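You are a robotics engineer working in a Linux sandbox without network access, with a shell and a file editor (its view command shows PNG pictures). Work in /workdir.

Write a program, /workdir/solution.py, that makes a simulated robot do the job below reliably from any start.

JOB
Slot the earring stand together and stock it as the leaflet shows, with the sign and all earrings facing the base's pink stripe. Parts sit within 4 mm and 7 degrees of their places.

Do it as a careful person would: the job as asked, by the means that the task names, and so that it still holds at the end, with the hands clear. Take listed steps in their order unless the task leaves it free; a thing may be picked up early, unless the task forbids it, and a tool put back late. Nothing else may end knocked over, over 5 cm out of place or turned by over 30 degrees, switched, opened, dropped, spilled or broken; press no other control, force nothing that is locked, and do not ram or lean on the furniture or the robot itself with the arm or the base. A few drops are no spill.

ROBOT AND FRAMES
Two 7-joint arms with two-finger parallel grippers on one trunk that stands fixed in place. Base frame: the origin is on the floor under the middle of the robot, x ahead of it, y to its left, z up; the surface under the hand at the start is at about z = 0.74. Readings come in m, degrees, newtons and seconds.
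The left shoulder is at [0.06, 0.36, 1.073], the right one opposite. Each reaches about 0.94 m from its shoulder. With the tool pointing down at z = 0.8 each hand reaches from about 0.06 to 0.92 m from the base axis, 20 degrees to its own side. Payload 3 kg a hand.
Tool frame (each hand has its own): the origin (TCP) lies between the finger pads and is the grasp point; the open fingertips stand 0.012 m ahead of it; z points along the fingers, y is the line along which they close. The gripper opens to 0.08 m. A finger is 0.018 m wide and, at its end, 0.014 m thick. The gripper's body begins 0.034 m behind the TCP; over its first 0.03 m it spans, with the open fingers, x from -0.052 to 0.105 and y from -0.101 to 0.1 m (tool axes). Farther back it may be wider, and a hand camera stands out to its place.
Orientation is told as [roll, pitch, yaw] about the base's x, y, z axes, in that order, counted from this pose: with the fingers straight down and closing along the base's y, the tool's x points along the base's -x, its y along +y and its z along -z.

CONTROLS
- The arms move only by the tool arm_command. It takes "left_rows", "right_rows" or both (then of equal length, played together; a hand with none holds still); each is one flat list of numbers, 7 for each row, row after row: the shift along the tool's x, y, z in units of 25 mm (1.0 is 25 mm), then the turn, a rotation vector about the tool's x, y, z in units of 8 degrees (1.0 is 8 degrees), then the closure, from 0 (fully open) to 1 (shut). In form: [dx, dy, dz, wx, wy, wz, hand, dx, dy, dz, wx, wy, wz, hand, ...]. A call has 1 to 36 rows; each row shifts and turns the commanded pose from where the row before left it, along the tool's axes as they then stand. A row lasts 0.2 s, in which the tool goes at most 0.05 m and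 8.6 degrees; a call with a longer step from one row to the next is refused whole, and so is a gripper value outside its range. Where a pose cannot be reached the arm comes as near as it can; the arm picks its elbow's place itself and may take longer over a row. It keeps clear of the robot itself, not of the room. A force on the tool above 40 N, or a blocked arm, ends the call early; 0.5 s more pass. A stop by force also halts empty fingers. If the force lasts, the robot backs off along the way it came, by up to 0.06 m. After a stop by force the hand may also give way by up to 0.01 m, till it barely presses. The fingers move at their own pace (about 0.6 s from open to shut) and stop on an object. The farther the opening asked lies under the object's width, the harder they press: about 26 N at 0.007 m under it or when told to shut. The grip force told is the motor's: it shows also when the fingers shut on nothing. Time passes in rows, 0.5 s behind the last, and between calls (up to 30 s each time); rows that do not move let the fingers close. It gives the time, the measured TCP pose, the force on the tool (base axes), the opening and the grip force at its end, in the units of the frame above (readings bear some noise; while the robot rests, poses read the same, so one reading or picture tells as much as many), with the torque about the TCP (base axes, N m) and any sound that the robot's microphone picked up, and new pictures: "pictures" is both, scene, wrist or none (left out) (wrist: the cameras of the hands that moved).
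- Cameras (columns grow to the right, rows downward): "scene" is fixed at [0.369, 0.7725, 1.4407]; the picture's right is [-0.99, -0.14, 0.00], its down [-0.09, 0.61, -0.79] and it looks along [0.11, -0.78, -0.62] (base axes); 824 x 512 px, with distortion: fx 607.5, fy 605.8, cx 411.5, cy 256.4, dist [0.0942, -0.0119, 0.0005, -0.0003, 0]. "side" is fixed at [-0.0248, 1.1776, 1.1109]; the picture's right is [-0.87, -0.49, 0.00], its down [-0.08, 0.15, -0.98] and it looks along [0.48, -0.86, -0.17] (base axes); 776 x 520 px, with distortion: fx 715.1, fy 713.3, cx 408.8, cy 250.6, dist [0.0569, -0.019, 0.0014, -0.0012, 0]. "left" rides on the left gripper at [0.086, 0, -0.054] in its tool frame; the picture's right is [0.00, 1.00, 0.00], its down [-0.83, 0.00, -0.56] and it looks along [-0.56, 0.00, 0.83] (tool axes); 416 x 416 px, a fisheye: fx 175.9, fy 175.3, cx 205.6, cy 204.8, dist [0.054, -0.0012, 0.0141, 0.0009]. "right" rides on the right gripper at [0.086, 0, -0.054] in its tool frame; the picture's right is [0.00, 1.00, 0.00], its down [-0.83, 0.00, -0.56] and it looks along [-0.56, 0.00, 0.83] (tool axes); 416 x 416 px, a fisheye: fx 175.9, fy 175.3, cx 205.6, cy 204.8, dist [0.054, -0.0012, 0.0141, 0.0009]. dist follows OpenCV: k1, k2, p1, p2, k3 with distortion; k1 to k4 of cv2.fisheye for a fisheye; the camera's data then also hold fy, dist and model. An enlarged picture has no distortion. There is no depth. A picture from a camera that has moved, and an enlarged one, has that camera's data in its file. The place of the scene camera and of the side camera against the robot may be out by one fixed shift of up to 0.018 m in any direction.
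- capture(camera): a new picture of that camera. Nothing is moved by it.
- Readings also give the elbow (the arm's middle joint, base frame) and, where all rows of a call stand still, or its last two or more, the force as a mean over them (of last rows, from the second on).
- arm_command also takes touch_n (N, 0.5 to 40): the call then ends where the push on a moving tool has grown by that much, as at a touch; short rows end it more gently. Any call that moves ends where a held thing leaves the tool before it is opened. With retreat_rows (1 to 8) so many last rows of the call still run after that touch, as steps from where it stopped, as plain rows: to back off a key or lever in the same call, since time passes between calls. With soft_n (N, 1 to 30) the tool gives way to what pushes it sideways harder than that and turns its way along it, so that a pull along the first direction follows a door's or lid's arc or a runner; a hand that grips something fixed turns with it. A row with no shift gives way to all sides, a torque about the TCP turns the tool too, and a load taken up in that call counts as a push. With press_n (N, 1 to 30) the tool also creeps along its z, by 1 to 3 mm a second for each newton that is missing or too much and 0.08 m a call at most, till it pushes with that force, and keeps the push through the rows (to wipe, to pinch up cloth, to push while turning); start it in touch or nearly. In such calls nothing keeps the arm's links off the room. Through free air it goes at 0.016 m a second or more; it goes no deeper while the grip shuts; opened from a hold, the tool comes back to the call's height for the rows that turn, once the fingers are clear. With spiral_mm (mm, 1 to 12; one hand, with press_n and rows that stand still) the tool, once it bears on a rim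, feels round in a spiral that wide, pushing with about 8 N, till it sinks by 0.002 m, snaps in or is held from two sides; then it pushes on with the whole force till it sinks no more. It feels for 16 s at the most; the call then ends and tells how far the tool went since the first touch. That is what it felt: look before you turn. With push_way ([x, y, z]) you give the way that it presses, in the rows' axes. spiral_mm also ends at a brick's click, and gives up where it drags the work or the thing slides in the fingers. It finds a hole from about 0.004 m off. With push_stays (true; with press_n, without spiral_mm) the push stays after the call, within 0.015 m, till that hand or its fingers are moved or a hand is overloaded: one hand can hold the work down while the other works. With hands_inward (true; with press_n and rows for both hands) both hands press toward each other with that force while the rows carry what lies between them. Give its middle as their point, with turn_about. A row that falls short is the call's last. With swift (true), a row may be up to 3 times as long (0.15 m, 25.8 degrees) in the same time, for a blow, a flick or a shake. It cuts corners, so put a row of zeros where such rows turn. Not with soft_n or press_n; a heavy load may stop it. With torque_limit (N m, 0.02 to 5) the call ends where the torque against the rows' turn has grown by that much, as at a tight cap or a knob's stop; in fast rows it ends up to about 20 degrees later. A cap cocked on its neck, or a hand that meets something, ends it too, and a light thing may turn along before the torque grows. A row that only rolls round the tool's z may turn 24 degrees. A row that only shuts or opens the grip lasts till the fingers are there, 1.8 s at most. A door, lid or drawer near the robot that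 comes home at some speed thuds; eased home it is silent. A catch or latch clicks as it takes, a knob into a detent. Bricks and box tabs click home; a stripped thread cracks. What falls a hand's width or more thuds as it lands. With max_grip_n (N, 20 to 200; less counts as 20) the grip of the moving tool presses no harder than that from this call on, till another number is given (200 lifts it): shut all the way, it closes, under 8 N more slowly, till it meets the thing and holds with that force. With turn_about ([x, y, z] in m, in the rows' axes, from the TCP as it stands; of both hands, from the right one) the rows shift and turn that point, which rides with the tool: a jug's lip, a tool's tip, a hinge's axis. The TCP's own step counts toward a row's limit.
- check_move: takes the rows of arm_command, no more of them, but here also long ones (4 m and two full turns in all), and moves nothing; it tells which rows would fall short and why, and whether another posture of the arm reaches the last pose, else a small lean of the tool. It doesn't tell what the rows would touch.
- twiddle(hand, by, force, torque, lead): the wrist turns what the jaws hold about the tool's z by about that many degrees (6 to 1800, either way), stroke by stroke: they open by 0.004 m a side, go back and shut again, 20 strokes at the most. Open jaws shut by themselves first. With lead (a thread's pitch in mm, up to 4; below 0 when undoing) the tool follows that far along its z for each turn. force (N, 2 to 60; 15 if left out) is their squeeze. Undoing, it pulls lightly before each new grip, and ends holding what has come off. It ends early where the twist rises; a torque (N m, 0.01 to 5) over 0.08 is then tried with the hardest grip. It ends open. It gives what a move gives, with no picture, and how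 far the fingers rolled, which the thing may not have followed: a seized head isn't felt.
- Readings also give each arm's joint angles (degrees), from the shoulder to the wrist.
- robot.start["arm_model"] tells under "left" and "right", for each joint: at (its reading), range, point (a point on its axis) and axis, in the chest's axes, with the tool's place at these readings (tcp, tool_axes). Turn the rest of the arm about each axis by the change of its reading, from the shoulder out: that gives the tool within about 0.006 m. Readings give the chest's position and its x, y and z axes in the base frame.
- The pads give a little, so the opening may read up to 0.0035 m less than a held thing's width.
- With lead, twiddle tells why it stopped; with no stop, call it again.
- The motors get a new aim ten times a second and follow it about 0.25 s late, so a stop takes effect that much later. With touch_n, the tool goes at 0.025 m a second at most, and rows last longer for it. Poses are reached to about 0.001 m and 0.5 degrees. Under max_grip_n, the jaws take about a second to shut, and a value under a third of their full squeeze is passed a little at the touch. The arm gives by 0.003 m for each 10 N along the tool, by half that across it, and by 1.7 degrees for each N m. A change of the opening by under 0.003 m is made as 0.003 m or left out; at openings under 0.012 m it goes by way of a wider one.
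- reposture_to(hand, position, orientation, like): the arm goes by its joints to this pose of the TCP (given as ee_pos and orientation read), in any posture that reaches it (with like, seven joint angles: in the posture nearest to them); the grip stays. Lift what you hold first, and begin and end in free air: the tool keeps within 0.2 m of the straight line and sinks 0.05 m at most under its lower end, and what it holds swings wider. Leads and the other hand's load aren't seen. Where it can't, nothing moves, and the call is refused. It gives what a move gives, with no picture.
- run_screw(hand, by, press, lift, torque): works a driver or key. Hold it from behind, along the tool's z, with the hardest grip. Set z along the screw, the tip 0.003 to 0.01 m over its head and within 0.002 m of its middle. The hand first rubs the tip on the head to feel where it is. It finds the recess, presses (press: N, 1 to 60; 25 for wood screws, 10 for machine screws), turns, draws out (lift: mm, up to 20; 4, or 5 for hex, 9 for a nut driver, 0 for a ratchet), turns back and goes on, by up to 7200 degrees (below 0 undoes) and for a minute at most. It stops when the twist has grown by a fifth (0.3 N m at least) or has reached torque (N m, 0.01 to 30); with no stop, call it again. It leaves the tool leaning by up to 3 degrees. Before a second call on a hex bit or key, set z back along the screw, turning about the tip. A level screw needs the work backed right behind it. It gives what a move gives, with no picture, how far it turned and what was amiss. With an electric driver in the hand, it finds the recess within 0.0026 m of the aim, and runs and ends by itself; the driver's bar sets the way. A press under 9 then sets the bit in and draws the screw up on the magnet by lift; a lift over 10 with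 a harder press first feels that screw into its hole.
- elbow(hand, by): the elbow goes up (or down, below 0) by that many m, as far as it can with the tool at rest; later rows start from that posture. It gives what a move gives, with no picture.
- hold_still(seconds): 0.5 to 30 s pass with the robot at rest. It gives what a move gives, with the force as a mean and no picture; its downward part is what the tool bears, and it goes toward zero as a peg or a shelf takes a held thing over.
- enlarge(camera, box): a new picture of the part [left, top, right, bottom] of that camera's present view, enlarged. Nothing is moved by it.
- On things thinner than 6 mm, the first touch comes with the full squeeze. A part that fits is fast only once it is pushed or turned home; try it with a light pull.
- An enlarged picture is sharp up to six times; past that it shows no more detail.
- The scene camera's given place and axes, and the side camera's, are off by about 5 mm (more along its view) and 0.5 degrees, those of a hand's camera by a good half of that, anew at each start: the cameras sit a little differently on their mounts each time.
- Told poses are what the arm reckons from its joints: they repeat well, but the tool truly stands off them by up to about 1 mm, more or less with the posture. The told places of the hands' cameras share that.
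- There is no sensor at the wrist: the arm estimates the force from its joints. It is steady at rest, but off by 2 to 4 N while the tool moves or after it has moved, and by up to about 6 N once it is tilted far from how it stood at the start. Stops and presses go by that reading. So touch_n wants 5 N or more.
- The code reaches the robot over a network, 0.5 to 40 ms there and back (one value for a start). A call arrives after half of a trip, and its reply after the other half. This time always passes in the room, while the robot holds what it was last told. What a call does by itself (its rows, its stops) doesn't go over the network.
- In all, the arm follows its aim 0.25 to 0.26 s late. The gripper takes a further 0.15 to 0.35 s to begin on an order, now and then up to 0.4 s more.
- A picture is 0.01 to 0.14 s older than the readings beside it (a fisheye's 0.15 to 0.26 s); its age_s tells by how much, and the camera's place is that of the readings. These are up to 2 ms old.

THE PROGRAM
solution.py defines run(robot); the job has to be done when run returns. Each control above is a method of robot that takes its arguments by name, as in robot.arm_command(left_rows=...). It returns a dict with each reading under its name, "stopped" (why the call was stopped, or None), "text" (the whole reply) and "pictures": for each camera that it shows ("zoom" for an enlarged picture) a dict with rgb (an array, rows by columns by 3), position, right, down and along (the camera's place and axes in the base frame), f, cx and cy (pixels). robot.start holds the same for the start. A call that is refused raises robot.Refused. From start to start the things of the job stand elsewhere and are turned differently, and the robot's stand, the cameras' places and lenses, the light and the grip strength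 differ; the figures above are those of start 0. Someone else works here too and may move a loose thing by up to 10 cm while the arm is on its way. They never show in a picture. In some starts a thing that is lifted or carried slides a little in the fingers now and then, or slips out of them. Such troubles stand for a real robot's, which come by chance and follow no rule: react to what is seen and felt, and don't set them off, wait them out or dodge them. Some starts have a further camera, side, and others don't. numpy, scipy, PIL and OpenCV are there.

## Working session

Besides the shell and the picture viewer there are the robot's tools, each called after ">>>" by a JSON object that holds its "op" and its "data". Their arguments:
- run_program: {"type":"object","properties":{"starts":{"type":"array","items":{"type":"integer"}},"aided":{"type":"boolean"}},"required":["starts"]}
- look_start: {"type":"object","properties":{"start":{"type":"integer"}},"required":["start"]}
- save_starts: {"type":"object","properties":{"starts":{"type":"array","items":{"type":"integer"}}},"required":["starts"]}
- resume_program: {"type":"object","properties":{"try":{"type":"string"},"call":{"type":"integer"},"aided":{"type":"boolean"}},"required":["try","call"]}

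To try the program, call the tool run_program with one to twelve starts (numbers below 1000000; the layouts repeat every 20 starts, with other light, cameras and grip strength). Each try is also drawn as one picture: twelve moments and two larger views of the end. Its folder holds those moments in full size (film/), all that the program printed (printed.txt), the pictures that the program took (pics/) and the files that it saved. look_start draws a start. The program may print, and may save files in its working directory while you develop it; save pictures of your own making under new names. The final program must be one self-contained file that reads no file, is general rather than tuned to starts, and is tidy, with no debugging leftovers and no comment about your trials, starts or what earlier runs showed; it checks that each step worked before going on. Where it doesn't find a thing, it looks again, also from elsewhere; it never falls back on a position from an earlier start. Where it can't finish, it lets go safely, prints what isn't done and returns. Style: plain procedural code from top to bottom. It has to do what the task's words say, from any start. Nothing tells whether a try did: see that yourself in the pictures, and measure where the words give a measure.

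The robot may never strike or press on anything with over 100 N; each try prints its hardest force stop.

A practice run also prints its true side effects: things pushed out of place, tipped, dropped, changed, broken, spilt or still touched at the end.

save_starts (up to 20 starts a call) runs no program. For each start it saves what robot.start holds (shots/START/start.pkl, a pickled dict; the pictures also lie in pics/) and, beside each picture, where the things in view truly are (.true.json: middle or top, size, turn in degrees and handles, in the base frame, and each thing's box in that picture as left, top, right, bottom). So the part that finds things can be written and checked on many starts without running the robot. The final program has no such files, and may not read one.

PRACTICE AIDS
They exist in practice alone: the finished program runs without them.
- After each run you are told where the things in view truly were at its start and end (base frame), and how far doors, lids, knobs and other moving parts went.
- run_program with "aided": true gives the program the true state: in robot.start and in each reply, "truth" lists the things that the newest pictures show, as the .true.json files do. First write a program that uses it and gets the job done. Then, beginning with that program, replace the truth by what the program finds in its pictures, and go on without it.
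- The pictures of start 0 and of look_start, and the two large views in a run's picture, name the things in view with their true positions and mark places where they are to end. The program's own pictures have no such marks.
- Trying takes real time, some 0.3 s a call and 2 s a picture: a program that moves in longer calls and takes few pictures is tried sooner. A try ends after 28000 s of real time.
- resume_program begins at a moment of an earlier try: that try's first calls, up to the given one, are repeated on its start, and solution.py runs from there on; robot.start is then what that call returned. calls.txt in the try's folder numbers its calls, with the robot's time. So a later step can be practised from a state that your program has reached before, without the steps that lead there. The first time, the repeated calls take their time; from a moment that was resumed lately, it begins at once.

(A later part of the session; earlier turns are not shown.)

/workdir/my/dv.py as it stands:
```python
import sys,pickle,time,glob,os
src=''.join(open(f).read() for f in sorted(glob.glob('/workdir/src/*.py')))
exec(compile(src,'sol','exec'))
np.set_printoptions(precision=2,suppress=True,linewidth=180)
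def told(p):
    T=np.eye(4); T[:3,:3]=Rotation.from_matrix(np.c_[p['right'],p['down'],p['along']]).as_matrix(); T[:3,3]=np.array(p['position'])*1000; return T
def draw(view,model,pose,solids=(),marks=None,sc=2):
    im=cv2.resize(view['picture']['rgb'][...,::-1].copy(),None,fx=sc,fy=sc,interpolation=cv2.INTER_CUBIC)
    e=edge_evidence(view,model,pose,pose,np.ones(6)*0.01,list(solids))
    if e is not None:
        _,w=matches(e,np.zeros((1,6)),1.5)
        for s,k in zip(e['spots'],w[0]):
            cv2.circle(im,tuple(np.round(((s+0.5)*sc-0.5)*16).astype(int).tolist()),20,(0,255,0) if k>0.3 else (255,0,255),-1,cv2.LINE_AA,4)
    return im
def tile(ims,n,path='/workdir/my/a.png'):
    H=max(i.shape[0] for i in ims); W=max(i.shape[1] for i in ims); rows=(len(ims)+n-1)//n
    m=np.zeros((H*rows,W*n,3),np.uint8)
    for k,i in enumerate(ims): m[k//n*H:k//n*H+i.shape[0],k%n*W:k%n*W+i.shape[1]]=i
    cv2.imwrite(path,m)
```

```bash
cd /workdir && cat src/c_move.py src/d_find.py
```

```text
# ---------------------------------------------------------------- moving the hands

OUTWARD = {'left': 1, 'right': -1}
OTHER = {'left': 'right', 'right': 'left'}
SHOWING = (430.0, 0.0, 1045.0)


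def call(control, **arguments):
    reply = getattr(state['robot'], control)(**arguments)
    state['readings'].update(reply)
    return reply


def tool(hand):
    """The measured pose of a hand's tool."""
    readings = state['readings']
    pose = frame(*np.array(readings[hand + '_ee_pos']) * 1000 + state['reading error'][hand])
    pose[:3, :3] = Rotation.from_euler('xyz', readings[hand + '_orientation'], degrees=True).as_matrix()
    return pose @ DOWN


def gap_of(hand):
    return state['readings'][hand + '_finger_gap'] * 1000


def drive(hand, poses, step=45, feel=False):
    """Moves the tool through the poses, so many mm a row at most. With feel it ends at a touch, and tells if it did."""
    rows, aim = [], state['aim'][hand]
    for pose in poses:
        start = aim
        move = six(inv(start) @ pose)
        count = int(np.ceil(max(norm(move[:3]) / step, norm(move[3:]) / min(8, step), 1)))
        for k in range(count):
            ahead = blend(start, pose, (k + 1) / count)
            rows += [*six(inv(aim) @ ahead) / [25, 25, 25, 8, 8, 8], 1 - state['opening'][hand] / 80]
            aim = ahead
    for first in range(0, len(rows), 36 * 7):
        arguments = {hand + '_rows': [float(value) for value in rows[first:first + 36 * 7]]}
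        stopped = call('arm_command', **arguments, **({'touch_n': 8} if feel else {}))['stopped']
        track(hand)
        state['aim'][hand] = tool(hand) if stopped else aim
        thing = state['held'][hand]
        if stopped:
            print('STOP', hand, stopped[:90], six(tool(hand) @ DOWN), state['readings']['time'], gap_of(hand))
        if thing and (gap_of(hand) < KINDS[thing['kind']]['thick'] / 4 or 'left the tool' in (stopped or '')):
            state['held'][hand], thing['on'], thing['pose'] = None, None, thing['home']
            raise Trouble('the %s slipped out of the fingers' % thing['kind'])
        if stopped and not feel:
            raise Trouble('the arm was stopped')
        if stopped:
            return True
    return False


def keep_elbow_up(hand):
    """Swings the elbow back up once it has drifted outward or inward, where it might meet a wall."""
    elbow = np.array(state['readings'][hand + '_elbow']) * 1000 - shoulder(hand)
    wrist = apply(tool(hand), (0, 0, -150)) - shoulder(hand)
    if abs(elbow[0] * wrist[1] - elbow[1] * wrist[0]) / norm(wrist[:2]) > 70:
        try:
            before, t0 = tool(hand), state['readings']['time']
            call('elbow', hand=hand, by=0.2)
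            print('ELBOW', hand, elbow + shoulder(hand), state['readings'][hand + '_elbow'], six(inv(before) @ tool(hand)), state['readings']['time'] - t0)
        except state['robot'].Refused as e:
            print('ELBOW refused', e)
            return
        state['aim'][hand] = tool(hand)


def grip(hand, opening):
    state['opening'][hand] = opening
    drive(hand, [state['aim'][hand]])


def settle_on(hand, goal, tolerance, point=(0, 0, 0)):
    """Brings a point of the tool to its goal from just above, as exactly as the joints allow."""
    for attempt in range(6):
        miss = six(inv(goal) @ tool(hand))
        off = apply(tool(hand), point) - apply(goal, point)
        if max(norm(off[:2]), abs(off[2]) / 2, norm(miss[3:])) < tolerance + 0.04 * attempt:
            return
        aim = state['aim'][hand] @ frame(*-miss * (0.8 if norm(miss) < 3 else 1))
        drive(hand, [raised(aim, 6), raised(aim, 4), raised(aim, 2), aim], step=12)


def shoulder(hand):
    joint = state['readings']['arm_model'][hand]['point'][1]
    return (np.array(state['readings']['chest position']) + joint) * 1000


def wrist_turn(hand, pose):
    """How far the last joint stands from the middle of its range at this pose."""
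    x, y, _ = pose[:3, 3] - shoulder(hand)
    return wrap(yaw_of(pose) - np.degrees(np.arctan2(y, x)) + 45 * OUTWARD[hand])


def reach_left(hand, pose):
    """How much farther the arm could stretch at this pose."""
    out = apply(pose, (0, 0, -207)) - shoulder(hand)
    across = out - pose[:3, 2] * (out @ pose[:3, 2])
    return 719 - norm(out - 88 * across / norm(across))


def strain(hand, pose):
    """Nothing for an easy pose, and 1 or more for one at the arm's limits."""
    return max(1 - (reach_left(hand, pose) - 8) / 50, 0) ** 2 + max((abs(wrist_turn(hand, pose)) - 115) / 40, 0) ** 2


def obstacles(but=None):
    """Points on the edges of all that stands on the table."""
    return np.concatenate([outline(thing) for thing in state['things'] if thing is not but] + [np.zeros((0, 3))])


def clearance(pose, blocks, points):
    """The least distance from the blocks at this pose to the points and to the table."""
    blocks = np.asarray(blocks, float)
    low, high = blocks[:, 0::2], blocks[:, 1::2]
    heights = apply(pose, (low + high) / 2)[:, 2] - (high - low) / 2 @ abs(pose[2, :3])
    local = apply(inv(pose), points)
    local = local[((local > low.min(0) - 40) & (local < high.max(0) + 40)).all(1), None]
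    apart = norm(np.maximum(np.maximum(low - local, local - high), 0), axis=2)
    return min(apart.min(initial=40), heights.min() - TABLE)


def hand_blocks(opening):
    return HAND_BODY + HAND_CAMERA + finger_blocks(opening)


def way_across(hand, start, goal):
    """Poses from start to goal that turn the wrist the way round that its range allows."""
    bearings = [np.degrees(np.arctan2(*(pose[:3, 3] - shoulder(hand))[1::-1])) for pose in (start, goal)]
    turn = bearings[1] - bearings[0] + wrist_turn(hand, goal) - wrist_turn(hand, start)
    shift = goal[:3, 3] - start[:3, 3]
    unturned = frame(*start[:3, 3], rz=-turn) @ frame(*-goal[:3, 3]) @ goal
    count = int(np.ceil(max(norm(shift) / 44, (abs(turn) + norm(six(inv(start) @ unturned)[3:])) / 7.9, 1)))
    return [frame(*start[:3, 3] + share * shift, rz=share * turn) @ frame(*-start[:3, 3]) @ blend(start, unturned, share)
            for share in np.linspace(0, 1, count + 1)]


def go(hand, goal):
    """Takes the hand and its load up, across at the lowest height that is free, and down to the goal."""
    start, held = state['aim'][hand], state['held'][hand]
    points = obstacles(but=held)

    def room(pose):
        load = clearance(*solids_of(held['shape'], pose @ held['hold'])[0], points) if held else 40
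        return min(clearance(pose, hand_blocks(gap_of(hand)), points), load)

    needed = min(18, room(start) - 1, room(goal) - 1)
    for height in np.arange(min(start[2, 3], goal[2, 3]), 1250, 15):
        across = way_across(hand, *[raised(pose, max(height - pose[2, 3], 0)) for pose in (start, goal)])
        between = [blend(a, b, 0.5) for a, b in zip(across, across[1:])]
        if all(room(pose) >= (needed if len(across) < 4 else 18) for pose in across + between):
            break
    rise = across[:1] * 2 if across[0][2, 3] > start[2, 3] else []
    fall = [across[-1], goal] if across[-1][2, 3] > goal[2, 3] else []
    legs = np.array_split(np.array(across[1:]), (len(across) + 12) // 14)
    for index, leg in enumerate(legs):
        drive(hand, (rise if index == 0 else []) + list(leg) + (fall if leg is legs[-1] else []))
        if len(across) > 3:
            keep_elbow_up(hand)
    state['aim'][hand] = tool(hand)
    if norm(tool(hand)[:3, 3] - goal[:3, 3]) > 8:
        raise Trouble('the hand fell short of its goal')


def park(hand):
    """Puts an empty hand aside, with its camera facing the middle."""
    state['opening'][hand] = 80
    pose = watching(SHOWING, -90 * OUTWARD[hand], 50, 420, 30)
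    if norm(six(inv(pose) @ tool(hand))) > 10:
        go(hand, pose)


# ---------------------------------------------------------------- looking

def told_place(picture):
    place = frame(*np.array(picture['position']) * 1000)
    place[:3, :3] = Rotation.from_matrix(np.c_[picture['right'], picture['down'], picture['along']]).as_matrix()
    return place


def view_of(hand, picture):
    """A picture of a hand's camera, with the camera's true place and what of the hands may be in the way."""
    pose = told_place(picture) @ inv(state['mount'][hand])
    state['reading error'][hand] += (pose - tool(hand))[:3, 3] * 0.6
    solids = [(pose, HAND_BODY + finger_blocks(gap_of(hand))), (tool(OTHER[hand]), hand_blocks(gap_of(OTHER[hand])))]
    return {'picture': picture, 'place': told_place(picture) @ state['lens error'][hand], 'solids': solids, 'tool': pose}


def look(hand, points, margin=8):
    """An enlarged view of these points from the hand's camera, taken at rest."""
    if state['rested'] != state['readings']['time']:
        state['rested'] = call('hold_still', seconds=0.5)['time']
    lens = state['lens'][hand]
    spots = pixels(lens, apply(inv(tool(hand) @ state['mount'][hand]), points))
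    size = lens['rgb'].shape[0]
    half = np.clip(np.ptp(spots, axis=0).max() / 2 + margin, size / 12, size / 3)
    middle = np.clip((spots.min(0) + spots.max(0)) / 2, half + 20, size - half - 20)
    box = [int(v) for v in np.r_[middle - half, middle + half]]
    return view_of(hand, call('enlarge', camera=hand, box=box)['pictures']['zoom'])


def outline(thing, pose=None):
    return apply(thing['pose'] if pose is None else pose, thing['shape']['points'])


def solids_around(but):
    return [solid for thing in state['things'] if all(thing is not b for b in but)
            for solid in solids_of(thing['shape'], thing['pose'])]


def watching(point, heading, height, back=0.0, pitch=0.0):
    """A tool pose with the camera at this height over a point, and so far back from it along the heading."""
    return frame(*point, rz=heading) @ frame(-back, 0, height, ry=-pitch) @ DOWN @ frame(-86, 0, 54)
# ---------------------------------------------------------------- finding the things

WORKTOP = (250, 850, -560, 480)
VANTAGES = ((270, 230), (330, 320), (230, 190))
COLOURS = ('purple', 'teal', 'yellow')
STRIPE = np.array([(x, -78, 0) for x in range(-60, 61, 10)])
RAIL_TOP = np.array([(x, y, 0) for x in range(-75, 76, 15) for y in (-7, 7)])
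CARD_FACE = np.array([(x, -0.75, z) for x in (-12, -6, 0, 6, 12) for z in (46, 50)])


def make(kind, model, on=None, place=None):
    """A thing on the table, which may sit at a place on another thing."""
    thing = {'kind': kind, 'shape': model, 'pose': None, 'on': on, 'place': place, 'colour': None}
    if on is not None:
        thing['pose'] = on['pose'] @ place
    return thing


def stand():
    return state['things'][0]


def parts_on(holder):
    return [thing for thing in state['things'] if thing['on'] is holder]


def loose(kind):
    return [thing for thing in state['things'] if thing['kind'] == kind and thing['on'] is not stand() and thing['on'] != 'hand']


def whole(holder):
    """The shape of a thing with all that sits on it."""
    return joined([(np.eye(4), holder['shape'])] + [(part['place'], part['shape']) for part in parts_on(holder)])


def relocate(holder, pose):
    holder['pose'] = pose
    for part in parts_on(holder):
        part['pose'] = pose @ part['place']


def levelled(pose, height):
    return frame(*pose[:2, 3], height, rz=yaw_of(pose))


def corners(area, height):
    return np.array([(x, y, height) for x in area[:2] for y in area[2:]], float)


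def overlook(vantage, pitch=0):
    """Takes both hands high over the table's near edge."""
    for hand in sorted(OTHER, key=lambda hand: state['held'][hand] is None):
        go(hand, watching((vantage[0], vantage[1] * OUTWARD[hand], TABLE), 0, 375, 0, pitch))


def wide_views():
    return [look(hand, corners((300, 800, y * OUTWARD[hand] - 150, y * OUTWARD[hand] + 150), TABLE), margin=0)
            for hand in OTHER for y in (60, 380)]


def recognise(views, model, height, area, yaws=(-180, 180)):
    """Where the views show the model standing at this height."""
    fits = [fit(views, model, pose, (6, 4, 2, 0.3, 0.3, 2)) for pose in search(views, model, height, area, yaws, 3)]
    best = max(fits, key=lambda found: found['support'] - 0.05 * [f is found for f in fits].index(True))
    note('recognise', views, model, best)
    if best['support'] < 0.3:
        raise Trouble('a thing was not found')
    return levelled(best['pose'], height)


def find_leaflet(vantage):
    """The leaflet is the sheet, leaning back from the robot, that is whiter than all around it."""
    def rim(inset):
        x, low, high = 210 - inset, 4 + inset, 306 - inset
        edges = ring([(-x, 0, low), (x, 0, low), (x, 0, high), (-x, 0, high)])
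        return apply(frame(rx=-30), [np.linspace(a, b, 8, endpoint=False) for a, b in edges]).reshape(-1, 3)

    overlook(vantage, pitch=30)
    views = [look(hand, np.r_[corners((550, 850, -100, 520), TABLE), [(900, 200, 1020)]], margin=0) for hand in OTHER]
    spots = np.stack(np.meshgrid(np.arange(450, 1000, 8), np.arange(-150, 500, 12), [TABLE]), -1).reshape(-1, 1, 3)
    peaks = []
    for yaw in np.arange(-135, -45, 3):
        inner, outer = (colours_at(views, spots + apply(frame(rz=yaw), rim(inset))).min(-1) for inset in (10, -14))
        contrast = np.clip(inner - outer, -20, 30).mean(1)
        peaks.append((contrast.max(), yaw, contrast.argmax()))
    _, yaw, index = max(peaks)
    found = fit(views, LEAFLET, frame(*spots[index, 0], rz=yaw), (10, 8, 1, 0.1, 0.1, 2.5))
    note('leaflet', views, LEAFLET, found)
    if found['support'] < 0.4:
        raise Trouble('the leaflet was not found')
    return {**make('leaflet', LEAFLET), 'pose': levelled(found['pose'], TABLE)}


def find_fixtures(vantage):
    """Finds the leaflet, the base, and the two trays with the parts that stand in them."""
    leaflet, base = find_leaflet(vantage), make('base', BASE)
    card_tray, sign_tray = make('card tray', CARD_TRAY), make('sign tray', SIGN_TRAY)
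    overlook(vantage)
    views = wide_views()
    pose = recognise(views, BASE, TABLE + 20, WORKTOP)
    base['pose'] = max((pose, pose @ frame(rz=180)), key=lambda pose: pinkness(views, apply(pose, STRIPE)))
    card_tray['pose'] = recognise(views, KIT, TABLE + 18, WORKTOP)
    sign_tray['pose'] = recognise(views, SIGN_KIT, TABLE + 4, WORKTOP)
    state['things'] = [base, card_tray, sign_tray, leaflet, make('sign', SIGN, sign_tray, np.eye(4))]
    state['things'] += [make('side', SIDE, card_tray, nest) for nest in SIDE_NESTS]
    state['things'] += [make('card', CARD, card_tray, nest) for nest in CARD_NESTS]


def calibrate(hand):
    """Finds how the hand's camera sits on its mount from four views of the base."""
    base, marks = stand(), []
    park(OTHER[hand])
    x, y, _ = base['pose'][:3, 3] - shoulder(hand)
    middle = np.degrees(np.arctan2(y, x)) - 25 * OUTWARD[hand]
    for turn, height, back, aside in ((0, 240, 140, 80), (0, 240, 140, -80), (70, 190, 80, 0), (-70, 190, 80, 0)):
        pose = watching(base['pose'][:3, 3], middle + turn * OUTWARD[hand], height, back) @ frame(y=aside)
        while clearance(pose, hand_blocks(80), obstacles()) < 25:
            pose = raised(pose, 15)
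        go(hand, pose)
        view = look(hand, outline(base))
        found = fit([view], BASE, base['pose'], (4, 4, 2.5, 0.4, 0.4, 1.2), solids_around([base]))
        note('cal', [view], BASE, found, base['pose'])
        if found['support'] < 0.5:
            raise Trouble('the base is not where it was')
        base['pose'] = levelled(found['pose'], TABLE + 20)
        marks += found['marks']

    def misses(values):
        pose = base['pose'] @ frame(*values[6:9], rz=values[9])
        return np.concatenate([((pixels(view['picture'], apply(inv(view['place'] @ frame(*values[:6])) @ pose, points))
                                 - spots) * normals).sum(1) for view, points, spots, normals in marks] + [values[8:9] * 3])

    result = least_squares(misses, np.zeros(10), loss='soft_l1', f_scale=0.4)
    values = result.x
    print('K', hand, values, np.median(abs(result.fun)), np.percentile(abs(result.fun), 90))
    state['lens error'][hand] = state['lens error'][hand] @ frame(*values[:6])
    base['pose'] = base['pose'] @ frame(*values[6:8], rz=values[9])


def refine(holder, margin=10):
    """Corrects the pose of a tray or of the leaflet from close views of both hands, and returns these."""
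    model = whole(holder)
    views = [look(hand, apply(holder['pose'], model['points']), margin) for hand in OTHER]
    found = fit(views, model, holder['pose'], (4, 4, 1, 0.1, 0.1, 1.5), solids_around([holder] + parts_on(holder)))
    note('refine', views, model, found, holder['pose'])
    if found['support'] < 0.4:
        raise Trouble('the %s was not found' % holder['kind'])
    relocate(holder, levelled(found['pose'], holder['pose'][2, 3]))
    return views


def read_colours(views):
    """Sorts the cards into three of each colour."""
    cards = loose('card')
    red, green, blue = np.log([np.median(colours_at(views, apply(card['pose'], CARD_FACE)), axis=0) + 5 for card in cards]).T
    marks = np.array([blue - green, green - red, (red + green) / 2 - blue])
    print(np.sort(marks)[:, 5:7].ravel())
    for colour, mark in zip(COLOURS, marks):
        for index in np.argsort(mark)[-3:]:
            cards[index]['colour'] = colour
    if any(card['colour'] is None for card in cards):
        raise Trouble('the colours of the cards are not clear')


def find_rails():
    """Finds the rails that are not on the stand yet, on their tray or around it."""
    state['things'] = [thing for thing in state['things'] if thing['kind'] != 'rail' or thing['on'] is not None]
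    missing = 3 - sum(thing['kind'] == 'rail' for thing in state['things'])
    x, y, _ = apply(state['things'][2]['pose'], (0, -110, 0))
    area = (x - 180, x + 130, y - 160, y + 160)
    views = [look(hand, corners(np.add(area, (-20, 20, -50, 50)), TABLE + 25), margin=0) for hand in OTHER]
    fits = [fit(views, RAIL, pose, (7, 4, 4, 3, 2.5, 2), solids_around([]))
            for pose in search(views, RAIL, TABLE + 25, area, (-180, 0), 10)]
    white = [np.percentile(colours_at(views, apply(found['pose'], RAIL_TOP)).min(1), 20) for found in fits]
    for found, shade in sorted(zip(fits, white), key=lambda pair: -pair[0]['support'] * pair[1]):
        note('rail? %.2f' % (shade / max(white)), views, RAIL, found)
        rails = loose('rail')
        if len(rails) < missing and found['support'] > 0.5 and shade > 0.8 * max(white) and all(
                clearance(found['pose'], [(-100, 100, -9, 9, -12, 5)], outline(rail)) > 0 for rail in rails):
            flat = lean_of(found['pose']) < 6 and abs(found['pose'][2, 3] - TABLE - 29) < 2
            state['things'].append({**make('rail', RAIL), 'pose': levelled(found['pose'], TABLE + 29) if flat else found['pose']})
    if len(loose('rail')) < missing:
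        raise Trouble('a rail was not found')


def from_any_vantage(step):
    """Tries a step of looking from one vantage point after another."""
    for vantage in VANTAGES[:-1]:
        try:
            return step(vantage)
        except Trouble as trouble:
            print('again:', trouble)
            continue
    return step(VANTAGES[-1])


def survey(vantage):
    find_fixtures(vantage)
    for hand in OTHER:
        calibrate(hand)
    _, card_tray, sign_tray, leaflet = state['things'][:4]
    overlook(vantage)
    read_colours(refine(card_tray))
    refine(sign_tray)
    find_rails()
    overlook(vantage, pitch=30)
    refine(leaflet)


def survey_again(vantage):
    """Finds the stand and the loose rails anew, for when they may have been moved."""
    overlook(vantage)
    x, y, _ = stand()['pose'][:3, 3]
    area, yaw = (x - 130, x + 130, y - 130, y + 130), yaw_of(stand()['pose'])
    views = [look(hand, corners(np.add(area, (-100, 100, -100, 100)), TABLE), margin=0) for hand in OTHER]
    relocate(stand(), recognise(views, whole(stand()), TABLE + 20, area, (yaw - 60, yaw + 60)))
    refine(stand())
    if sum(part['kind'] == 'rail' for part in parts_on(stand())) < 3:
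        find_rails()


def begin(robot):
    start = robot.start
    state.update({'robot': robot, 'readings': dict(start), 'things': [], 'rested': None})
    state['reading error'] = {hand: np.zeros(3) for hand in OTHER}
    state['aim'] = {hand: tool(hand) for hand in OTHER}
    state['opening'] = {hand: 80 for hand in OTHER}
    state['held'] = {hand: None for hand in OTHER}
    state['finger offset'] = {hand: 0.0 for hand in OTHER}
    state['lens'] = {hand: start['pictures'][hand] for hand in OTHER}
    state['lens error'] = {hand: np.eye(4) for hand in OTHER}
    state['mount'] = {hand: inv(tool(hand)) @ told_place(state['lens'][hand]) for hand in OTHER}
    for hand in OTHER:
        state['mount'][hand][:3, 3] = 86, 0, -54
        drive(hand, [raised(tool(hand), max(1060 - tool(hand)[2, 3], 0))])
```

```bash
cd /workdir && cat src/e_work.py
```

```text
# ---------------------------------------------------------------- choosing and taking a part

KINDS = {
    'side': {'thick': 6, 'opening': 24, 'travel': 12, 'hover': 60, 'spread': (2, 2, 0.7, 0.2, 0.5, 1.5),
             'grips': [frame(0, 72, 152, rz=90)]},
    'rail': {'thick': 26, 'opening': 35, 'travel': 12, 'hover': 55, 'spread': (4, 2, 1, 1, 1, 1.5),
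             'grips': [frame(x, 0, z) for z in (0.5, 3, 5) for x in (0, -25, 25, -48, 48, -72, 72, -95, 95)]},
    'sign': {'thick': 4, 'opening': 22, 'travel': 30, 'hover': 45, 'spread': (2, 2, 0.7, 1, 0.1, 1.5),
             'grips': [frame(x, 0, z) for z in (44, 50, 55) for x in (0, -25, 25, -50, 50, -75, 75)]},
    'card': {'thick': 1.5, 'opening': 16, 'travel': 10, 'hover': 44, 'spread': (2, 2, 0.5, 2, 0.2, 1.5),
             'grips': [frame(0, 0, 55)]},
}


def grasps(thing):
    """The tool poses at which a part can be taken, in its own axes, each with a price."""
    grips = KINDS[thing['kind']]['grips']
    for spot in grips:
        x, _, z = spot[:3, 3] - grips[0][:3, 3]
        for tilt in (0, -12, 12, -24, 24):
            for flip in (0, 180):
                price = (x / 50) ** 2 + z / 6 + (tilt / 20) ** 2 + (flip / 180 if thing['kind'] == 'side' else 0)
                sink = 12 * (1 - np.cos(np.radians(tilt))) - 9 * np.sin(np.radians(abs(tilt))) * (thing['kind'] == 'rail')
                yield spot @ frame(z=-sink, rz=flip) @ DOWN @ frame(ry=tilt), price


def plan(things, holder, places):
    """The easiest way to bring one of the things to one of the places on the holder: hand, thing, grasp and place."""
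    options = []
    for thing in things:
        for grasp, price in grasps(thing):
            for hand in OTHER:
                for place in places:
                    poses = thing['pose'] @ grasp, holder['pose'] @ place @ grasp
                    cost = price + 4 * sum(max(strain(hand, pose), strain(hand, raised(pose, 50))) for pose in poses)
                    cost += sum(norm(pose[:2, 3] - shoulder(hand)[:2]) for pose in poses) / 2000
                    cost += max(-poses[0][1, 3] * OUTWARD[hand] - 100, 0) / 20
                    options.append((cost, hand, thing, grasp, place, poses))
    best, least = None, 20
    for cost, hand, thing, grasp, place, poses in sorted(options, key=lambda option: option[0]):
        if cost >= least:
            break
        points, blocks = obstacles(but=thing), hand_blocks(KINDS[thing['kind']]['opening'])
        room = min(clearance(pose, blocks, points) for pose in poses[:1 if thing['kind'] == 'card' else 2])
        room = min(room, clearance(poses[0], HAND_BODY + HAND_CAMERA, outline(thing)))
        cost += 10 * max(1 - room / 6, 0) ** 2
        if room > 1 and cost < least:
            best, least = (hand, thing, grasp, place), cost
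    if best:
        print('PLAN', best[0], best[1]['kind'], round(least, 2), six(best[2] @ DOWN), state['readings']['time'])
    return best


def take(hand, thing, grasp):
    """Looks at the part from close by, grips it and lifts it out of its place."""
    kind = KINDS[thing['kind']]
    park(OTHER[hand])
    state['opening'][hand] = kind['opening']
    goal = thing['pose'] @ grasp
    aside = -40 * np.sign(goal[:2, 1] @ goal[:2, 3])
    go(hand, raised(goal, kind['hover']) @ frame(y=aside))
    view = look(hand, outline(thing), margin=15)
    found = fit([view], thing['shape'], thing['pose'], kind['spread'], solids_around([thing]))
    note('take', [view], thing['shape'], found, thing['pose'])
    if found['support'] < 0.45:
        raise Trouble('the %s is not where it was' % thing['kind'])
    thing['pose'] = found['pose']
    if thing['kind'] != 'rail':
        foot = apply(thing['pose'], (0, 0, 5))
        thing['pose'] = frame(*foot, rz=yaw_of(thing['pose'])) @ frame(z=-5)
    goal = thing['pose'] @ grasp
    drive(hand, [goal @ frame(z=10 - kind['hover'])] * 2)
    if drive(hand, [goal], step=5, feel=True):
        raise Trouble('the fingers met something')
    settle_on(hand, goal, 0.5)
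    grip(hand, 0)
    print('gap', gap_of(hand), six(inv(goal) @ tool(hand)), state['readings'][hand + '_contact_force'])
    if abs(gap_of(hand) - kind['thick'] + 0.4) > 0.8 + kind['thick'] / 15:
        grip(hand, kind['opening'])
        raise Trouble('the %s was missed' % thing['kind'])
    x, _, z, _, tilt, _ = six(inv(tool(hand)) @ thing['pose'] @ grasp)
    thing.update({'hold': frame(x, state['finger offset'][hand], z, ry=tilt) @ inv(grasp), 'grasp': grasp, 'home': thing['pose'], 'on': 'hand'})
    state['held'][hand] = thing
    drive(hand, [raised(state['aim'][hand], 18)], step=6)


def release(hand, holder, place, opening):
    """Opens the fingers, and takes note that the part now sits at this place on the holder."""
    state['held'][hand].update({'on': holder, 'place': place, 'pose': holder['pose'] @ place})
    state['held'][hand] = None
    grip(hand, opening)


def set_down(hand, pose):
    """Lowers the held part to a pose on its tray, and lets go of it there."""
    thing = state['held'][hand]
    goal = pose @ inv(thing['hold'])
    go(hand, raised(goal, 25))
    settle_on(hand, raised(goal, 16), 0.4)
    drive(hand, [raised(state['aim'][hand], -17)], step=2.5, feel=True)
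    grip(hand, KINDS[thing['kind']]['opening'])
    thing.update({'on': None, 'pose': pose})
    state['held'][hand] = None
    drive(hand, [raised(state['aim'][hand], 45)], step=15)


def free_a_rail():
    """Moves a rail that can only be gripped near its end to a clear spot of its tray."""
    tray = state['things'][2]
    spots = [frame(0, y, 25, rz=turn) for y in (-55, -80, -110, -140, -170) for turn in (0, 180)]
    for rail in loose('rail'):
        clear = [spot for spot in spots if clearance(tray['pose'] @ spot, [(-105, 105, -40, 40, -12, 30)], obstacles(but=rail)) > 0]
        choice = plan([rail], tray, clear)
        if choice:
            hand, _, grasp, spot = choice
            take(hand, rail, grasp)
            set_down(hand, tray['pose'] @ spot)
            return
    raise Trouble('no rail can be gripped')


# ---------------------------------------------------------------- measuring how a part is held

def own_fit(view, thing, shift, turn):
    """How a held part sits in the fingers, by the hand's own camera.

    That camera sees a plate edge on: its long edges tell where it is across, its corners where it is along.
    """
    model, pose = thing['shape'], view['tool'] @ thing['hold']
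    found = fit([view], model, pose, (0, 0.4, 0, 0.3, 0, 0.4), pivot=view['tool'])
    across = abs(model['ways'] @ thing['hold'][1, :3]) > 0.9
    ends = {**model, 'points': model['points'][across].repeat(3, 0), 'ways': model['ways'][across].repeat(3, 0)}
    along = fit([view], ends, found['pose'], (shift, 0, shift, 0, turn, 0), pivot=view['tool'])
    note('own %.2f' % found['support'], [view], ends, along, pose, view['tool'])
    return inv(view['tool']) @ found['pose'], inv(view['tool']) @ along['pose'], min(found['support'], along['support'])


def measure_hold(hand):
    """Shows the held part to the other hand's camera, and notes how it sits in the fingers."""
    thing = state['held'][hand]
    park(OTHER[hand])
    middle = apply(thing['hold'], thing['shape']['points'].mean(0))
    go(hand, frame(*SHOWING) @ DOWN @ frame(*-middle))
    points = outline(thing, tool(hand) @ thing['hold'])
    near = look(hand, points)
    far = look(OTHER[hand], points)
    fits = [fit([far], thing['shape'], near['tool'] @ thing['hold'], (spread, 0, spread, 0, spread, 0), pivot=near['tool'])
            for spread in (2, 5, 12)]
    found = max(fits, key=lambda found: found['support'])
    note('far', [far], thing['shape'], found, near['tool'] @ thing['hold'], near['tool'])
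    if found['support'] < 0.4:
        raise Trouble('the %s was not seen in the fingers' % thing['kind'])
    thing['hold'] = inv(near['tool']) @ found['pose']
    _, thing['hold'], thing['support'] = own_fit(near, thing, 1.0, 0.1)
    state['finger offset'][hand] = (state['finger offset'][hand] + (thing['hold'] @ thing['grasp'])[1, 3]) / 2


def locate_stand(view, but=None):
    """Corrects the stand's pose from a view of it."""
    parts = [part for part in parts_on(stand()) if part['kind'] in ('side', 'rail') and part is not but]
    model = joined([(np.eye(4), BASE)] + [(part['place'], part['shape']) for part in parts])
    found = fit([view], model, stand()['pose'], (2, 2, 0.7, 0.05, 0.05, 0.7), solids_around(parts + [stand()]))
    note('stand', [view], model, found, stand()['pose'])
    if found['support'] < 0.4:
        raise Trouble('the stand is not where it was')
    relocate(stand(), found['pose'])


def hover(hand, pose_of, points):
    """Takes the held part to a pose above its place, checks how it is held, and looks at these points of the stand."""
    thing = state['held'][hand]
    for attempt in range(3):
        go(hand, pose_of() @ inv(thing['hold']))
        view = look(hand, np.r_[outline(thing, pose_of()), points], margin=20)
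        hold, slid, support = own_fit(view, thing, 0.7, 0.1)
        if attempt == 2 or support > 0.6 * thing['support'] and norm((slid - hold)[:3, 3]) < 0.8:
            break
        print('SLID?')
        measure_hold(hand)
    thing['hold'], thing['pose'] = hold, view['tool'] @ hold
    locate_stand(view)
    return view


# ---------------------------------------------------------------- putting parts into the stand

SLOT_DEPTH = 10
LOOSE = 6
NUDGES = (0, 0, -0.6, 0.6, -1.2, 1.2)


def put(hand, place):
    """Lowers a side, a rail or the sign into its place and lets go of it."""
    thing = state['held'][hand]
    kind = KINDS[thing['kind']]
    for nudge in NUDGES:
        hover(hand, lambda: raised(stand()['pose'] @ place, kind['travel'] + 10), outline(thing, stand()['pose'] @ place))
        goal = stand()['pose'] @ place @ inv(thing['hold']) @ frame(nudge)
        settle_on(hand, raised(goal, kind['travel'] + 2.5), 0.3, thing['hold'][:3, 3])
        print('settled', six(inv(stand()['pose'] @ place) @ tool(hand) @ thing['hold']))
        through = drive(hand, [raised(state['aim'][hand], -kind['travel'] - 2.5)], step=2.5, feel=True)
        off = six(inv(stand()['pose'] @ place) @ tool(hand) @ thing['hold'])
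        print('down', through, off, state['readings'][hand + '_contact_force'], state['readings']['time'])
        if off[2] < 3:
            release(hand, stand(), place, kind['thick'] + 9)
            drive(hand, [raised(state['aim'][hand], 45)], step=15)
            return
        print('MISS')
    raise Trouble('the %s does not go in' % thing['kind'])


def card_entry(slot, lean):
    """The pose of a card that leans forward by so much, with its lower edge as deep in the slot as it will go."""
    depth = min(1.2 + 0.45 / np.tan(np.radians(lean)), 5)
    return slot @ frame(z=-1, rx=lean) @ frame(z=1 - depth)


def card_finish(slot, hold, lean):
    """The tool pose at which the tip of the opened front finger has pushed a card upright in its slot."""
    tip = apply(inv(hold), (0, 0, 12))[2]
    return slot @ frame(0, -0.7, 58 - SLOT_DEPTH - 3.5, rx=lean) @ frame(0, LOOSE / 2, -tip) @ inv(hold)


def least_lean(pose_at, points):
    for lean in np.arange(3, 35.0):
        if all(clearance(raised(pose_at(lean), up), hand_blocks(LOOSE), points) > 2.5 for up in (0, 5, 10, 15, 25)):
            return lean
    raise Trouble('there is no room for the hand')


def put_card(hand, place):
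    """Sets a card into its slot leaning forward, so that the hand clears the sign, and pushes it upright till it drops."""
    card = state['held'][hand]
    points = np.concatenate([outline(thing) for thing in state['things'] if thing['kind'] != 'side' and thing is not card])
    rail = min((part for part in parts_on(stand()) if part['kind'] == 'rail'), key=lambda part: abs(part['place'][1, 3] - place[1, 3]))

    def slot():
        return rail['pose'] @ inv(rail['place']) @ place @ frame(z=SLOT_DEPTH)

    def lean():
        return least_lean(lambda angle: card_entry(slot(), angle) @ inv(card['hold']), points)

    for nudge in NUDGES:
        view = hover(hand, lambda: raised(card_entry(slot(), lean()), 14), outline(rail))
        found = fit([view], RAIL, rail['pose'], (0.25, 0.25, 0.1, 0.05, 0.02, 0.1), solids_around([rail]))
        note('rail', [view], RAIL, found, rail['pose'])
        rail['pose'] = found['pose']
        angle = lean()
        entry = card_entry(slot() @ frame(nudge), angle)
        depth = slot()[2, 3] - entry[2, 3]
        settle_on(hand, raised(entry, depth + 2.5) @ inv(card['hold']), 0.3, card['hold'][:3, 3])
        above = (tool(hand) @ card['hold'] - entry)[2, 3]
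        print('lean', angle, 'settled', six(inv(entry) @ raised(tool(hand), -above) @ card['hold']), state['readings'][hand + '_contact_force'])
        through = drive(hand, [raised(state['aim'][hand], -above - 0.3)], step=1.5, feel=True)
        off = six(inv(entry) @ tool(hand) @ card['hold'])
        print('down', through, round(depth, 1), off, state['readings'][hand + '_contact_force'], state['readings']['time'])
        if off[2] < depth - 1.2:
            break
        print('MISS')
    else:
        raise Trouble('the card does not go in')
    release(hand, stand(), place, LOOSE)
    bias = inv(tool(hand)) @ state['aim'][hand]
    if angle > 4:
        last = least_lean(lambda angle: card_finish(slot(), card['hold'], angle), points)
        drive(hand, [card_finish(slot(), card['hold'], max(last, angle)) @ bias], step=2.5)
    drive(hand, [state['aim'][hand] @ frame(z=-25)], step=8)
    drive(hand, [frame(*slot()[:3, 1] * -45) @ state['aim'][hand] @ frame(z=-10)])


def seated(hand, thing):
    """Whether the hand's camera shows the part all the way down in its place."""
    view = look(hand, outline(thing), margin=20)
    locate_stand(view, thing)
    spread = (1.5, 0.5, 3, 2, 4, 0.5) if thing['kind'] == 'card' else (1, 1, 2, 1, 1, 1)
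    found = fit([view], thing['shape'], thing['pose'], spread, solids_around([thing]))
    note('after', [view], thing['shape'], found, thing['pose'])
    off = six(inv(thing['pose']) @ found['pose'])
    return found['support'] > 0.4 and norm(off[:3]) < 3 and norm(off[3:]) < 6


# ---------------------------------------------------------------- the job

def leaflet_steps():
    """The parts in the order of the leaflet: name, kind, colour, and the poses on the stand that will do."""
    steps = [('a side', 'side', None, [frame(x)]) for x in (-SIDE_X, SIDE_X)]
    steps += [('a rail', 'rail', None, [frame(0, y, z + 15, rz=turn) for turn in (0, 180)]) for y, z in TIERS]
    steps += [('the sign', 'sign', None, [frame(0, POST_Y, POST_TOP - 30)])]
    return steps + [('a %s card' % colour, 'card', colour, [frame(x, y, z + 15 - SLOT_DEPTH)])
                    for colour, (y, z) in zip(COLOURS, TIERS[::-1]) for x in COLUMNS]


def fit_part(kind, colour, places):
    """Brings one part to its place, and tries again where something goes amiss."""
    choice = None
    for attempt in range(4):
        try:
            if attempt:
                for hand in OTHER:
                    if tool(hand)[2, 3] < TABLE + 230:
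                        drive(hand, [state['aim'][hand] @ frame(z=-40)], step=15)
                from_any_vantage(survey_again)
            if not any(state['held'].values()):
                parts = [part for part in loose(kind) if part['colour'] == colour]
                choice = plan(parts, stand(), places)
                if not choice and kind == 'rail':
                    free_a_rail()
                    choice = plan(parts, stand(), places)
                if not choice:
                    raise Trouble('the %s cannot be reached' % kind)
                take(*choice[:3])
            hand, thing, _, place = choice
            measure_hold(hand)
            (put_card if kind == 'card' else put)(hand, place)
            if not seated(hand, thing):
                print('NOT SEATED')
            return
        except Trouble as trouble:
            print('TROUBLE', trouble)
            save('trouble%d' % len(LOG))
            if attempt == 3:
                raise


def run(robot):
    begin(robot)
    steps = leaflet_steps()
    try:
        from_any_vantage(survey)
        while steps:
            fit_part(*steps[0][1:])
            steps.pop(0)
            save('state%d' % len(steps), False)
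    except (Trouble, robot.Refused) as trouble:
        print('Stopped, because %s. Not done: %s.' % (trouble, ', '.join(step[0] for step in steps)))
    finally:
        save()
    overlook((250, 480))
```

```bash
cd /workdir && cat my/dev.py my/build.sh my/sub.py my/show.py my/p1.py; ls; ls my
```

```text
import pickle
np.set_printoptions(precision=2, suppress=True, linewidth=170)
LOG = []
say = print


def print(*a):
    with open('debug.txt', 'a') as f:
        say(*a, file=f)
    if str(a[0]).startswith(('TROUBLE', 'Stopped', 'NOT', 'again')):
        say(*a)


def track(hand):
    e = state['readings'][hand + '_elbow']
    if abs(e[1]) > 0.44:
        print('WIDE', hand, e, six(tool(hand) @ DOWN))



def note(tag, views, model, found, prior=None, pivot=None):
    pivot = prior if pivot is None else pivot
    change = np.r_[found['pose'][:3, 3], yaw_of(found['pose'])] if prior is None else six(inv(pivot) @ found['pose'] @ inv(prior) @ pivot)
    print(' ', len(LOG), tag, round(found['support'], 2), change)
    LOG.append({'tag': tag, 'views': views, 'model': model, 'pose': found['pose'], 'prior': prior, 'pivot': pivot,
                'support': found['support'], 'truth': state['readings'].get('truth'), 'time': state['readings']['time']})


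def save(name='state', log=True):
    if log:
        pickle.dump(LOG, open('log.pkl', 'wb'))
    print('SAVE', name, state['readings']['time'])
    pickle.dump({k: v for k, v in state.items() if k != 'robot'}, open(name + '.pkl', 'wb'))


def from_truth(truth):
    things = []
    for t in truth:
        pose = frame(*np.array(t['centre']) * 1000, rz=t['yaw'])
        n = t['name']
        for name, kind, model, off in (('stand base', 'base', BASE, frame(z=10)), ('stepped side', 'side', SIDE, frame(0, -9, -81.5)),
                                       ('card rail', 'rail', RAIL, frame(z=7.5)), ('header sign', 'sign', SIGN, frame(z=-26)),
                                       ('display card', 'card', CARD, frame(z=-29))):
            if name in n:
                things.append({**make(kind, model), 'pose': pose @ off, 'colour': n.split()[0] if kind == 'card' else None, 'tilt': t['tilt']})
    return things


def compare(truth):
    for t in from_truth(truth):
        m = min([x for x in state['things'] if x['kind'] == t['kind']], key=lambda x: norm(x['pose'][:3, 3] - t['pose'][:3, 3]))
        d = np.r_[apply(inv(t['pose']), m['pose'][:3, 3]), wrap(yaw_of(m['pose']) - yaw_of(t['pose'])), lean_of(m['pose']), t['tilt']]
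        if t['kind'] == 'rail':
            d[3] = (d[3] + 90) % 180 - 90
        print('CMP', t['kind'], d, 'BADCOLOUR' if m['colour'] != t['colour'] else '')


def restore(robot, path):
    state.update(pickle.load(open(path, 'rb')))
    state['robot'] = robot
    state['readings'].update(robot.start)
#!/bin/bash
# my/build.sh [dev files...]
cd /workdir
python3 - "$@" <<'P'
import sys,glob
parts=[open(f).read().strip('\n') for f in sorted(glob.glob('src/*.py'))+sys.argv[1:]]
open('solution.py','w').write('\n\n\n'.join(parts)+'\n')
P
python3 -c "import ast;ast.parse(open('/workdir/solution.py').read())" && wc -l solution.py
def sub(path, *pairs):
    s=open(path).read()
    for a,b in zip(pairs[::2],pairs[1::2]):
        assert a in s, (path,a)
        s=s.replace(a,b)
    open(path,'w').write(s)
def between(path, a, b, new):
    s=open(path).read()
    i=s.index(a); j=s.index(b,i) if b else len(s)
    open(path,'w').write(s[:i]+new+s[j:])
exec(open('/workdir/my/dv.py').read())
run=glob.glob('/workdir/runs/'+sys.argv[1].replace(':','_start').zfill(3)+('' if ':' in sys.argv[1] else '_*'))[0]
L=pickle.load(open(run+'/log.pkl','rb'))
n=int(sys.argv[2]); sc=float(sys.argv[3]); ims=[]
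for a in sys.argv[4:]:
    l=L[int(a.rstrip('r'))]
    for v in l['views']:
        if a.endswith('r') or l.get('model') is None: im=cv2.resize(v['picture']['rgb'][...,::-1].copy(),None,fx=sc,fy=sc,interpolation=cv2.INTER_CUBIC)
        else: im=draw(v,l['model'],l['pose'],sc=sc)
        cv2.putText(im,a+' '+l['tag']+' %.2f'%l.get('support',0),(4,14),0,0.5,(0,255,255),1); ims.append(im)
tile(ims,n)
exec(open('my/dv.py').read()); exec(open('my/dev.py').read()); print=say
import json
class R: pass
for s in map(int,sys.argv[1:]):
    st=pickle.load(open(f'shots/{s}/start.pkl','rb'))
    truth={}
    for f in glob.glob(f'shots/{s}/pics/*.true.json'):
        for t in json.load(open(f))['things']: truth[(t['name'],tuple(t['centre']))]=t
    th=from_truth(list(truth.values()))
    state.update({'readings':dict(st),'held':{'left':None,'right':None}})
    base=[t for t in th if t['kind']=='base'][0]; sign=[t for t in th if t['kind']=='sign'][0]
    cards=[t for t in th if t['kind']=='card']; c=np.mean([t['pose'][:3,3] for t in cards],0)
    state['things']=[base,{**make('card tray',CARD_TRAY),'pose':frame(c[0],c[1],758,rz=yaw_of(cards[0]['pose']))},{**make('sign tray',SIGN_TRAY),'pose':sign['pose']}]+[t for t in th if t is not base]
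    print('---',s,[t['tilt'] for t in th if t['kind']=='rail'])
    for name,kind,colour,places in leaflet_steps()[:6]:
        t0=time.time()
        ch=plan([p for p in loose(kind) if p['colour']==colour],base,places)
        if not ch: print('NONE',kind); ch=(0,loose(kind)[0],0,places[0])
        ch[1].update({'on':base,'place':ch[3],'pose':base['pose']@ch[3]})
        if time.time()-t0>3: print('   slow',time.time()-t0)
my
pics
runs
shots
solution.py
src
start0
a.png
b.png
build.sh
c.png
core.py
dev.py
dv.py
e1.py
e2.py
e3.py
e4.py
explib.py
m1.py
m2.py
mont.py
p1.py
p2.py
r1.py
r2.py
r3.py
r4.py
rect.py
s1.py
scenes0.png
scenes18.png
scenes9.png
show.py
sub.py
summ.py
t1.py
t2.py
t3.py
v1.py
v2.py
v3.py
v4.py
v5.py
v6.py
v7.py
v8.py
```

```bash
cd /workdir; cat my/dv.py; ls runs; ls runs/015_start31; nproc; free -g; cat runs/015_start31/debug.txt | tail -50
```

```text
import sys,pickle,time,glob,os
src=''.join(open(f).read() for f in sorted(glob.glob('/workdir/src/*.py')))
exec(compile(src,'sol','exec'))
np.set_printoptions(precision=2,suppress=True,linewidth=180)
def told(p):
    T=np.eye(4); T[:3,:3]=Rotation.from_matrix(np.c_[p['right'],p['down'],p['along']]).as_matrix(); T[:3,3]=np.array(p['position'])*1000; return T
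def draw(view,model,pose,solids=(),marks=None,sc=2):
    im=cv2.resize(view['picture']['rgb'][...,::-1].copy(),None,fx=sc,fy=sc,interpolation=cv2.INTER_CUBIC)
    e=edge_evidence(view,model,pose,pose,np.ones(6)*0.01,list(solids))
    if e is not None:
        _,w=matches(e,np.zeros((1,6)),1.5)
        for s,k in zip(e['spots'],w[0]):
            cv2.circle(im,tuple(np.round(((s+0.5)*sc-0.5)*16).astype(int).tolist()),20,(0,255,0) if k>0.3 else (255,0,255),-1,cv2.LINE_AA,4)
    return im
def tile(ims,n,path='/workdir/my/a.png'):
    H=max(i.shape[0] for i in ims); W=max(i.shape[1] for i in ims); rows=(len(ims)+n-1)//n
    m=np.zeros((H*rows,W*n,3),np.uint8)
    for k,i in enumerate(ims): m[k//n*H:k//n*H+i.shape[0],k%n*W:k%n*W+i.shape[1]]=i
    cv2.imwrite(path,m)
002_start6
003_start0
004_start0
005_start0
006_start0
007_start0
008_start0
009_start0
010_start0
011_start11
011_start5
012_start20
012_start22
012_start24
012_start25
012_start27
012_start31
012_start33
012_start35
012_start36
012_start39
013_start22
013_start33
014_start22
014_start25
014_start33
014_start39
015_start22
015_start24
015_start27
015_start31
015_start33
015_start39
calls.txt
debug.txt
film
film.png
log.pkl
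pics
printed.txt
solution.py
state.pkl
2
               total        used        free      shared  buff/cache   available
Mem:               3           0           3           0           0           3
Swap:              0           0           0
ELBOW left [-173.9  380.2 1299.9] [-0.1659, 0.4009, 1.3049] [ 0.   0.1 -0.   0.   0.  -0. ] 0.9000000000000004
  0 leaflet 0.7 [677.3  340.43 738.64 -89.12]
  1 recognise 0.7 [484.95  57.92 760.94  95.59]
  2 recognise 0.53 [ 520.33 -176.86  754.27  -94.16]
  3 recognise 0.66 [569.19 331.59 741.29 -87.53]
WIDE right [-0.0889, -0.46, 1.346] [ 392.34 -273.94 1075.83    5.76  -14.16   44.73]
WIDE right [-0.085, -0.4639, 1.3458] [ 401.14 -286.54 1077.03    9.1   -16.85   55.62]
STOP right stopped in row 4 (right hand): the arm was blocked; the commanded pose is now the measured [ 401.14 -286.54 1077.03    9.1   -16.85   55.62] 29.7 80.0
again: the arm was stopped
  4 leaflet 0.64 [676.71 343.45 739.46 -88.4 ]
  5 recognise 0.8 [485.82  56.09 760.94  95.97]
  6 recognise 0.63 [ 520.56 -177.49  756.55  -94.39]
  7 recognise 0.7 [568.8  332.19 742.02 -87.72]
WIDE right [-0.055, -0.4741, 1.357] [ 427.71 -318.58 1086.25   17.13  -21.82   76.14]
STOP right stopped in row 8 (right hand): the arm was blocked (forearm on something outside); the com [ 427.71 -318.58 1086.25   17.13  -21.82   76.14] 54.2 80.0
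again: the arm was stopped
ELBOW left [-183.9  415.9 1283. ] [-0.1421, 0.479, 1.3] [-0.33 -0.2   0.42  0.25  0.2   0.09] 1.1000000000000014
ELBOW right [-207.8 -365.9 1258.9] [-0.1541, -0.4649, 1.296] [-0.72  0.3  -0.85 -0.3   0.1  -0.35] 1.3000000000000043
  8 leaflet 0.77 [666.98 335.03 741.18 -89.24]
WIDE left [-0.0629, 0.4678, 1.355] [ 314.92  189.43 1061.58   -0.2    -0.      0.1 ]
WIDE right [-0.076, -0.4518, 1.3548] [ 315.77 -190.09 1061.04    0.2    -0.2     0.  ]
  9 recognise 0.69 [487.14  54.48 757.99  95.99]
  10 recognise 0.54 [ 519.87 -176.47  754.96  -94.08]
  11 recognise 0.78 [569.32 332.03 741.19 -87.54]
WIDE right [-0.082, -0.4841, 1.34] [ 351.18 -228.24 1069.39    2.4    -8.45   26.48]
STOP right stopped in row 7 (right hand): the arm was blocked (forearm on something outside); the com [ 351.18 -228.24 1069.39    2.4    -8.45   26.48] 78.7 80.0
Stopped, because the arm was stopped. Not done: a side, a side, a rail, a rail, a rail, the sign, a purple card, a purple card, a purple card, a teal card, a teal card, a teal card, a yellow card, a yellow card, a yellow card.
SAVE state 78.7
WIDE left [-0.141, 0.4641, 1.3079] [ 336.15  481.04 1061.42   -0.4    -0.1     0.1 ]
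ELBOW left [-140.8  464.  1307.9] [-0.1231, 0.368, 1.343] [-0.4 -0.5  0.2 -0.3  0.   0. ] 1.2000000000000028
WIDE right [-0.0949, -0.4701, 1.3391] [ 349.78 -238.74 1067.99    2.23   -7.97   25.68]
STOP right stopped in row 2 (right hand): the arm was blocked; the commanded pose is now the measured [ 349.78 -238.74 1067.99    2.23   -7.97   25.68] 83.5 80.0
```

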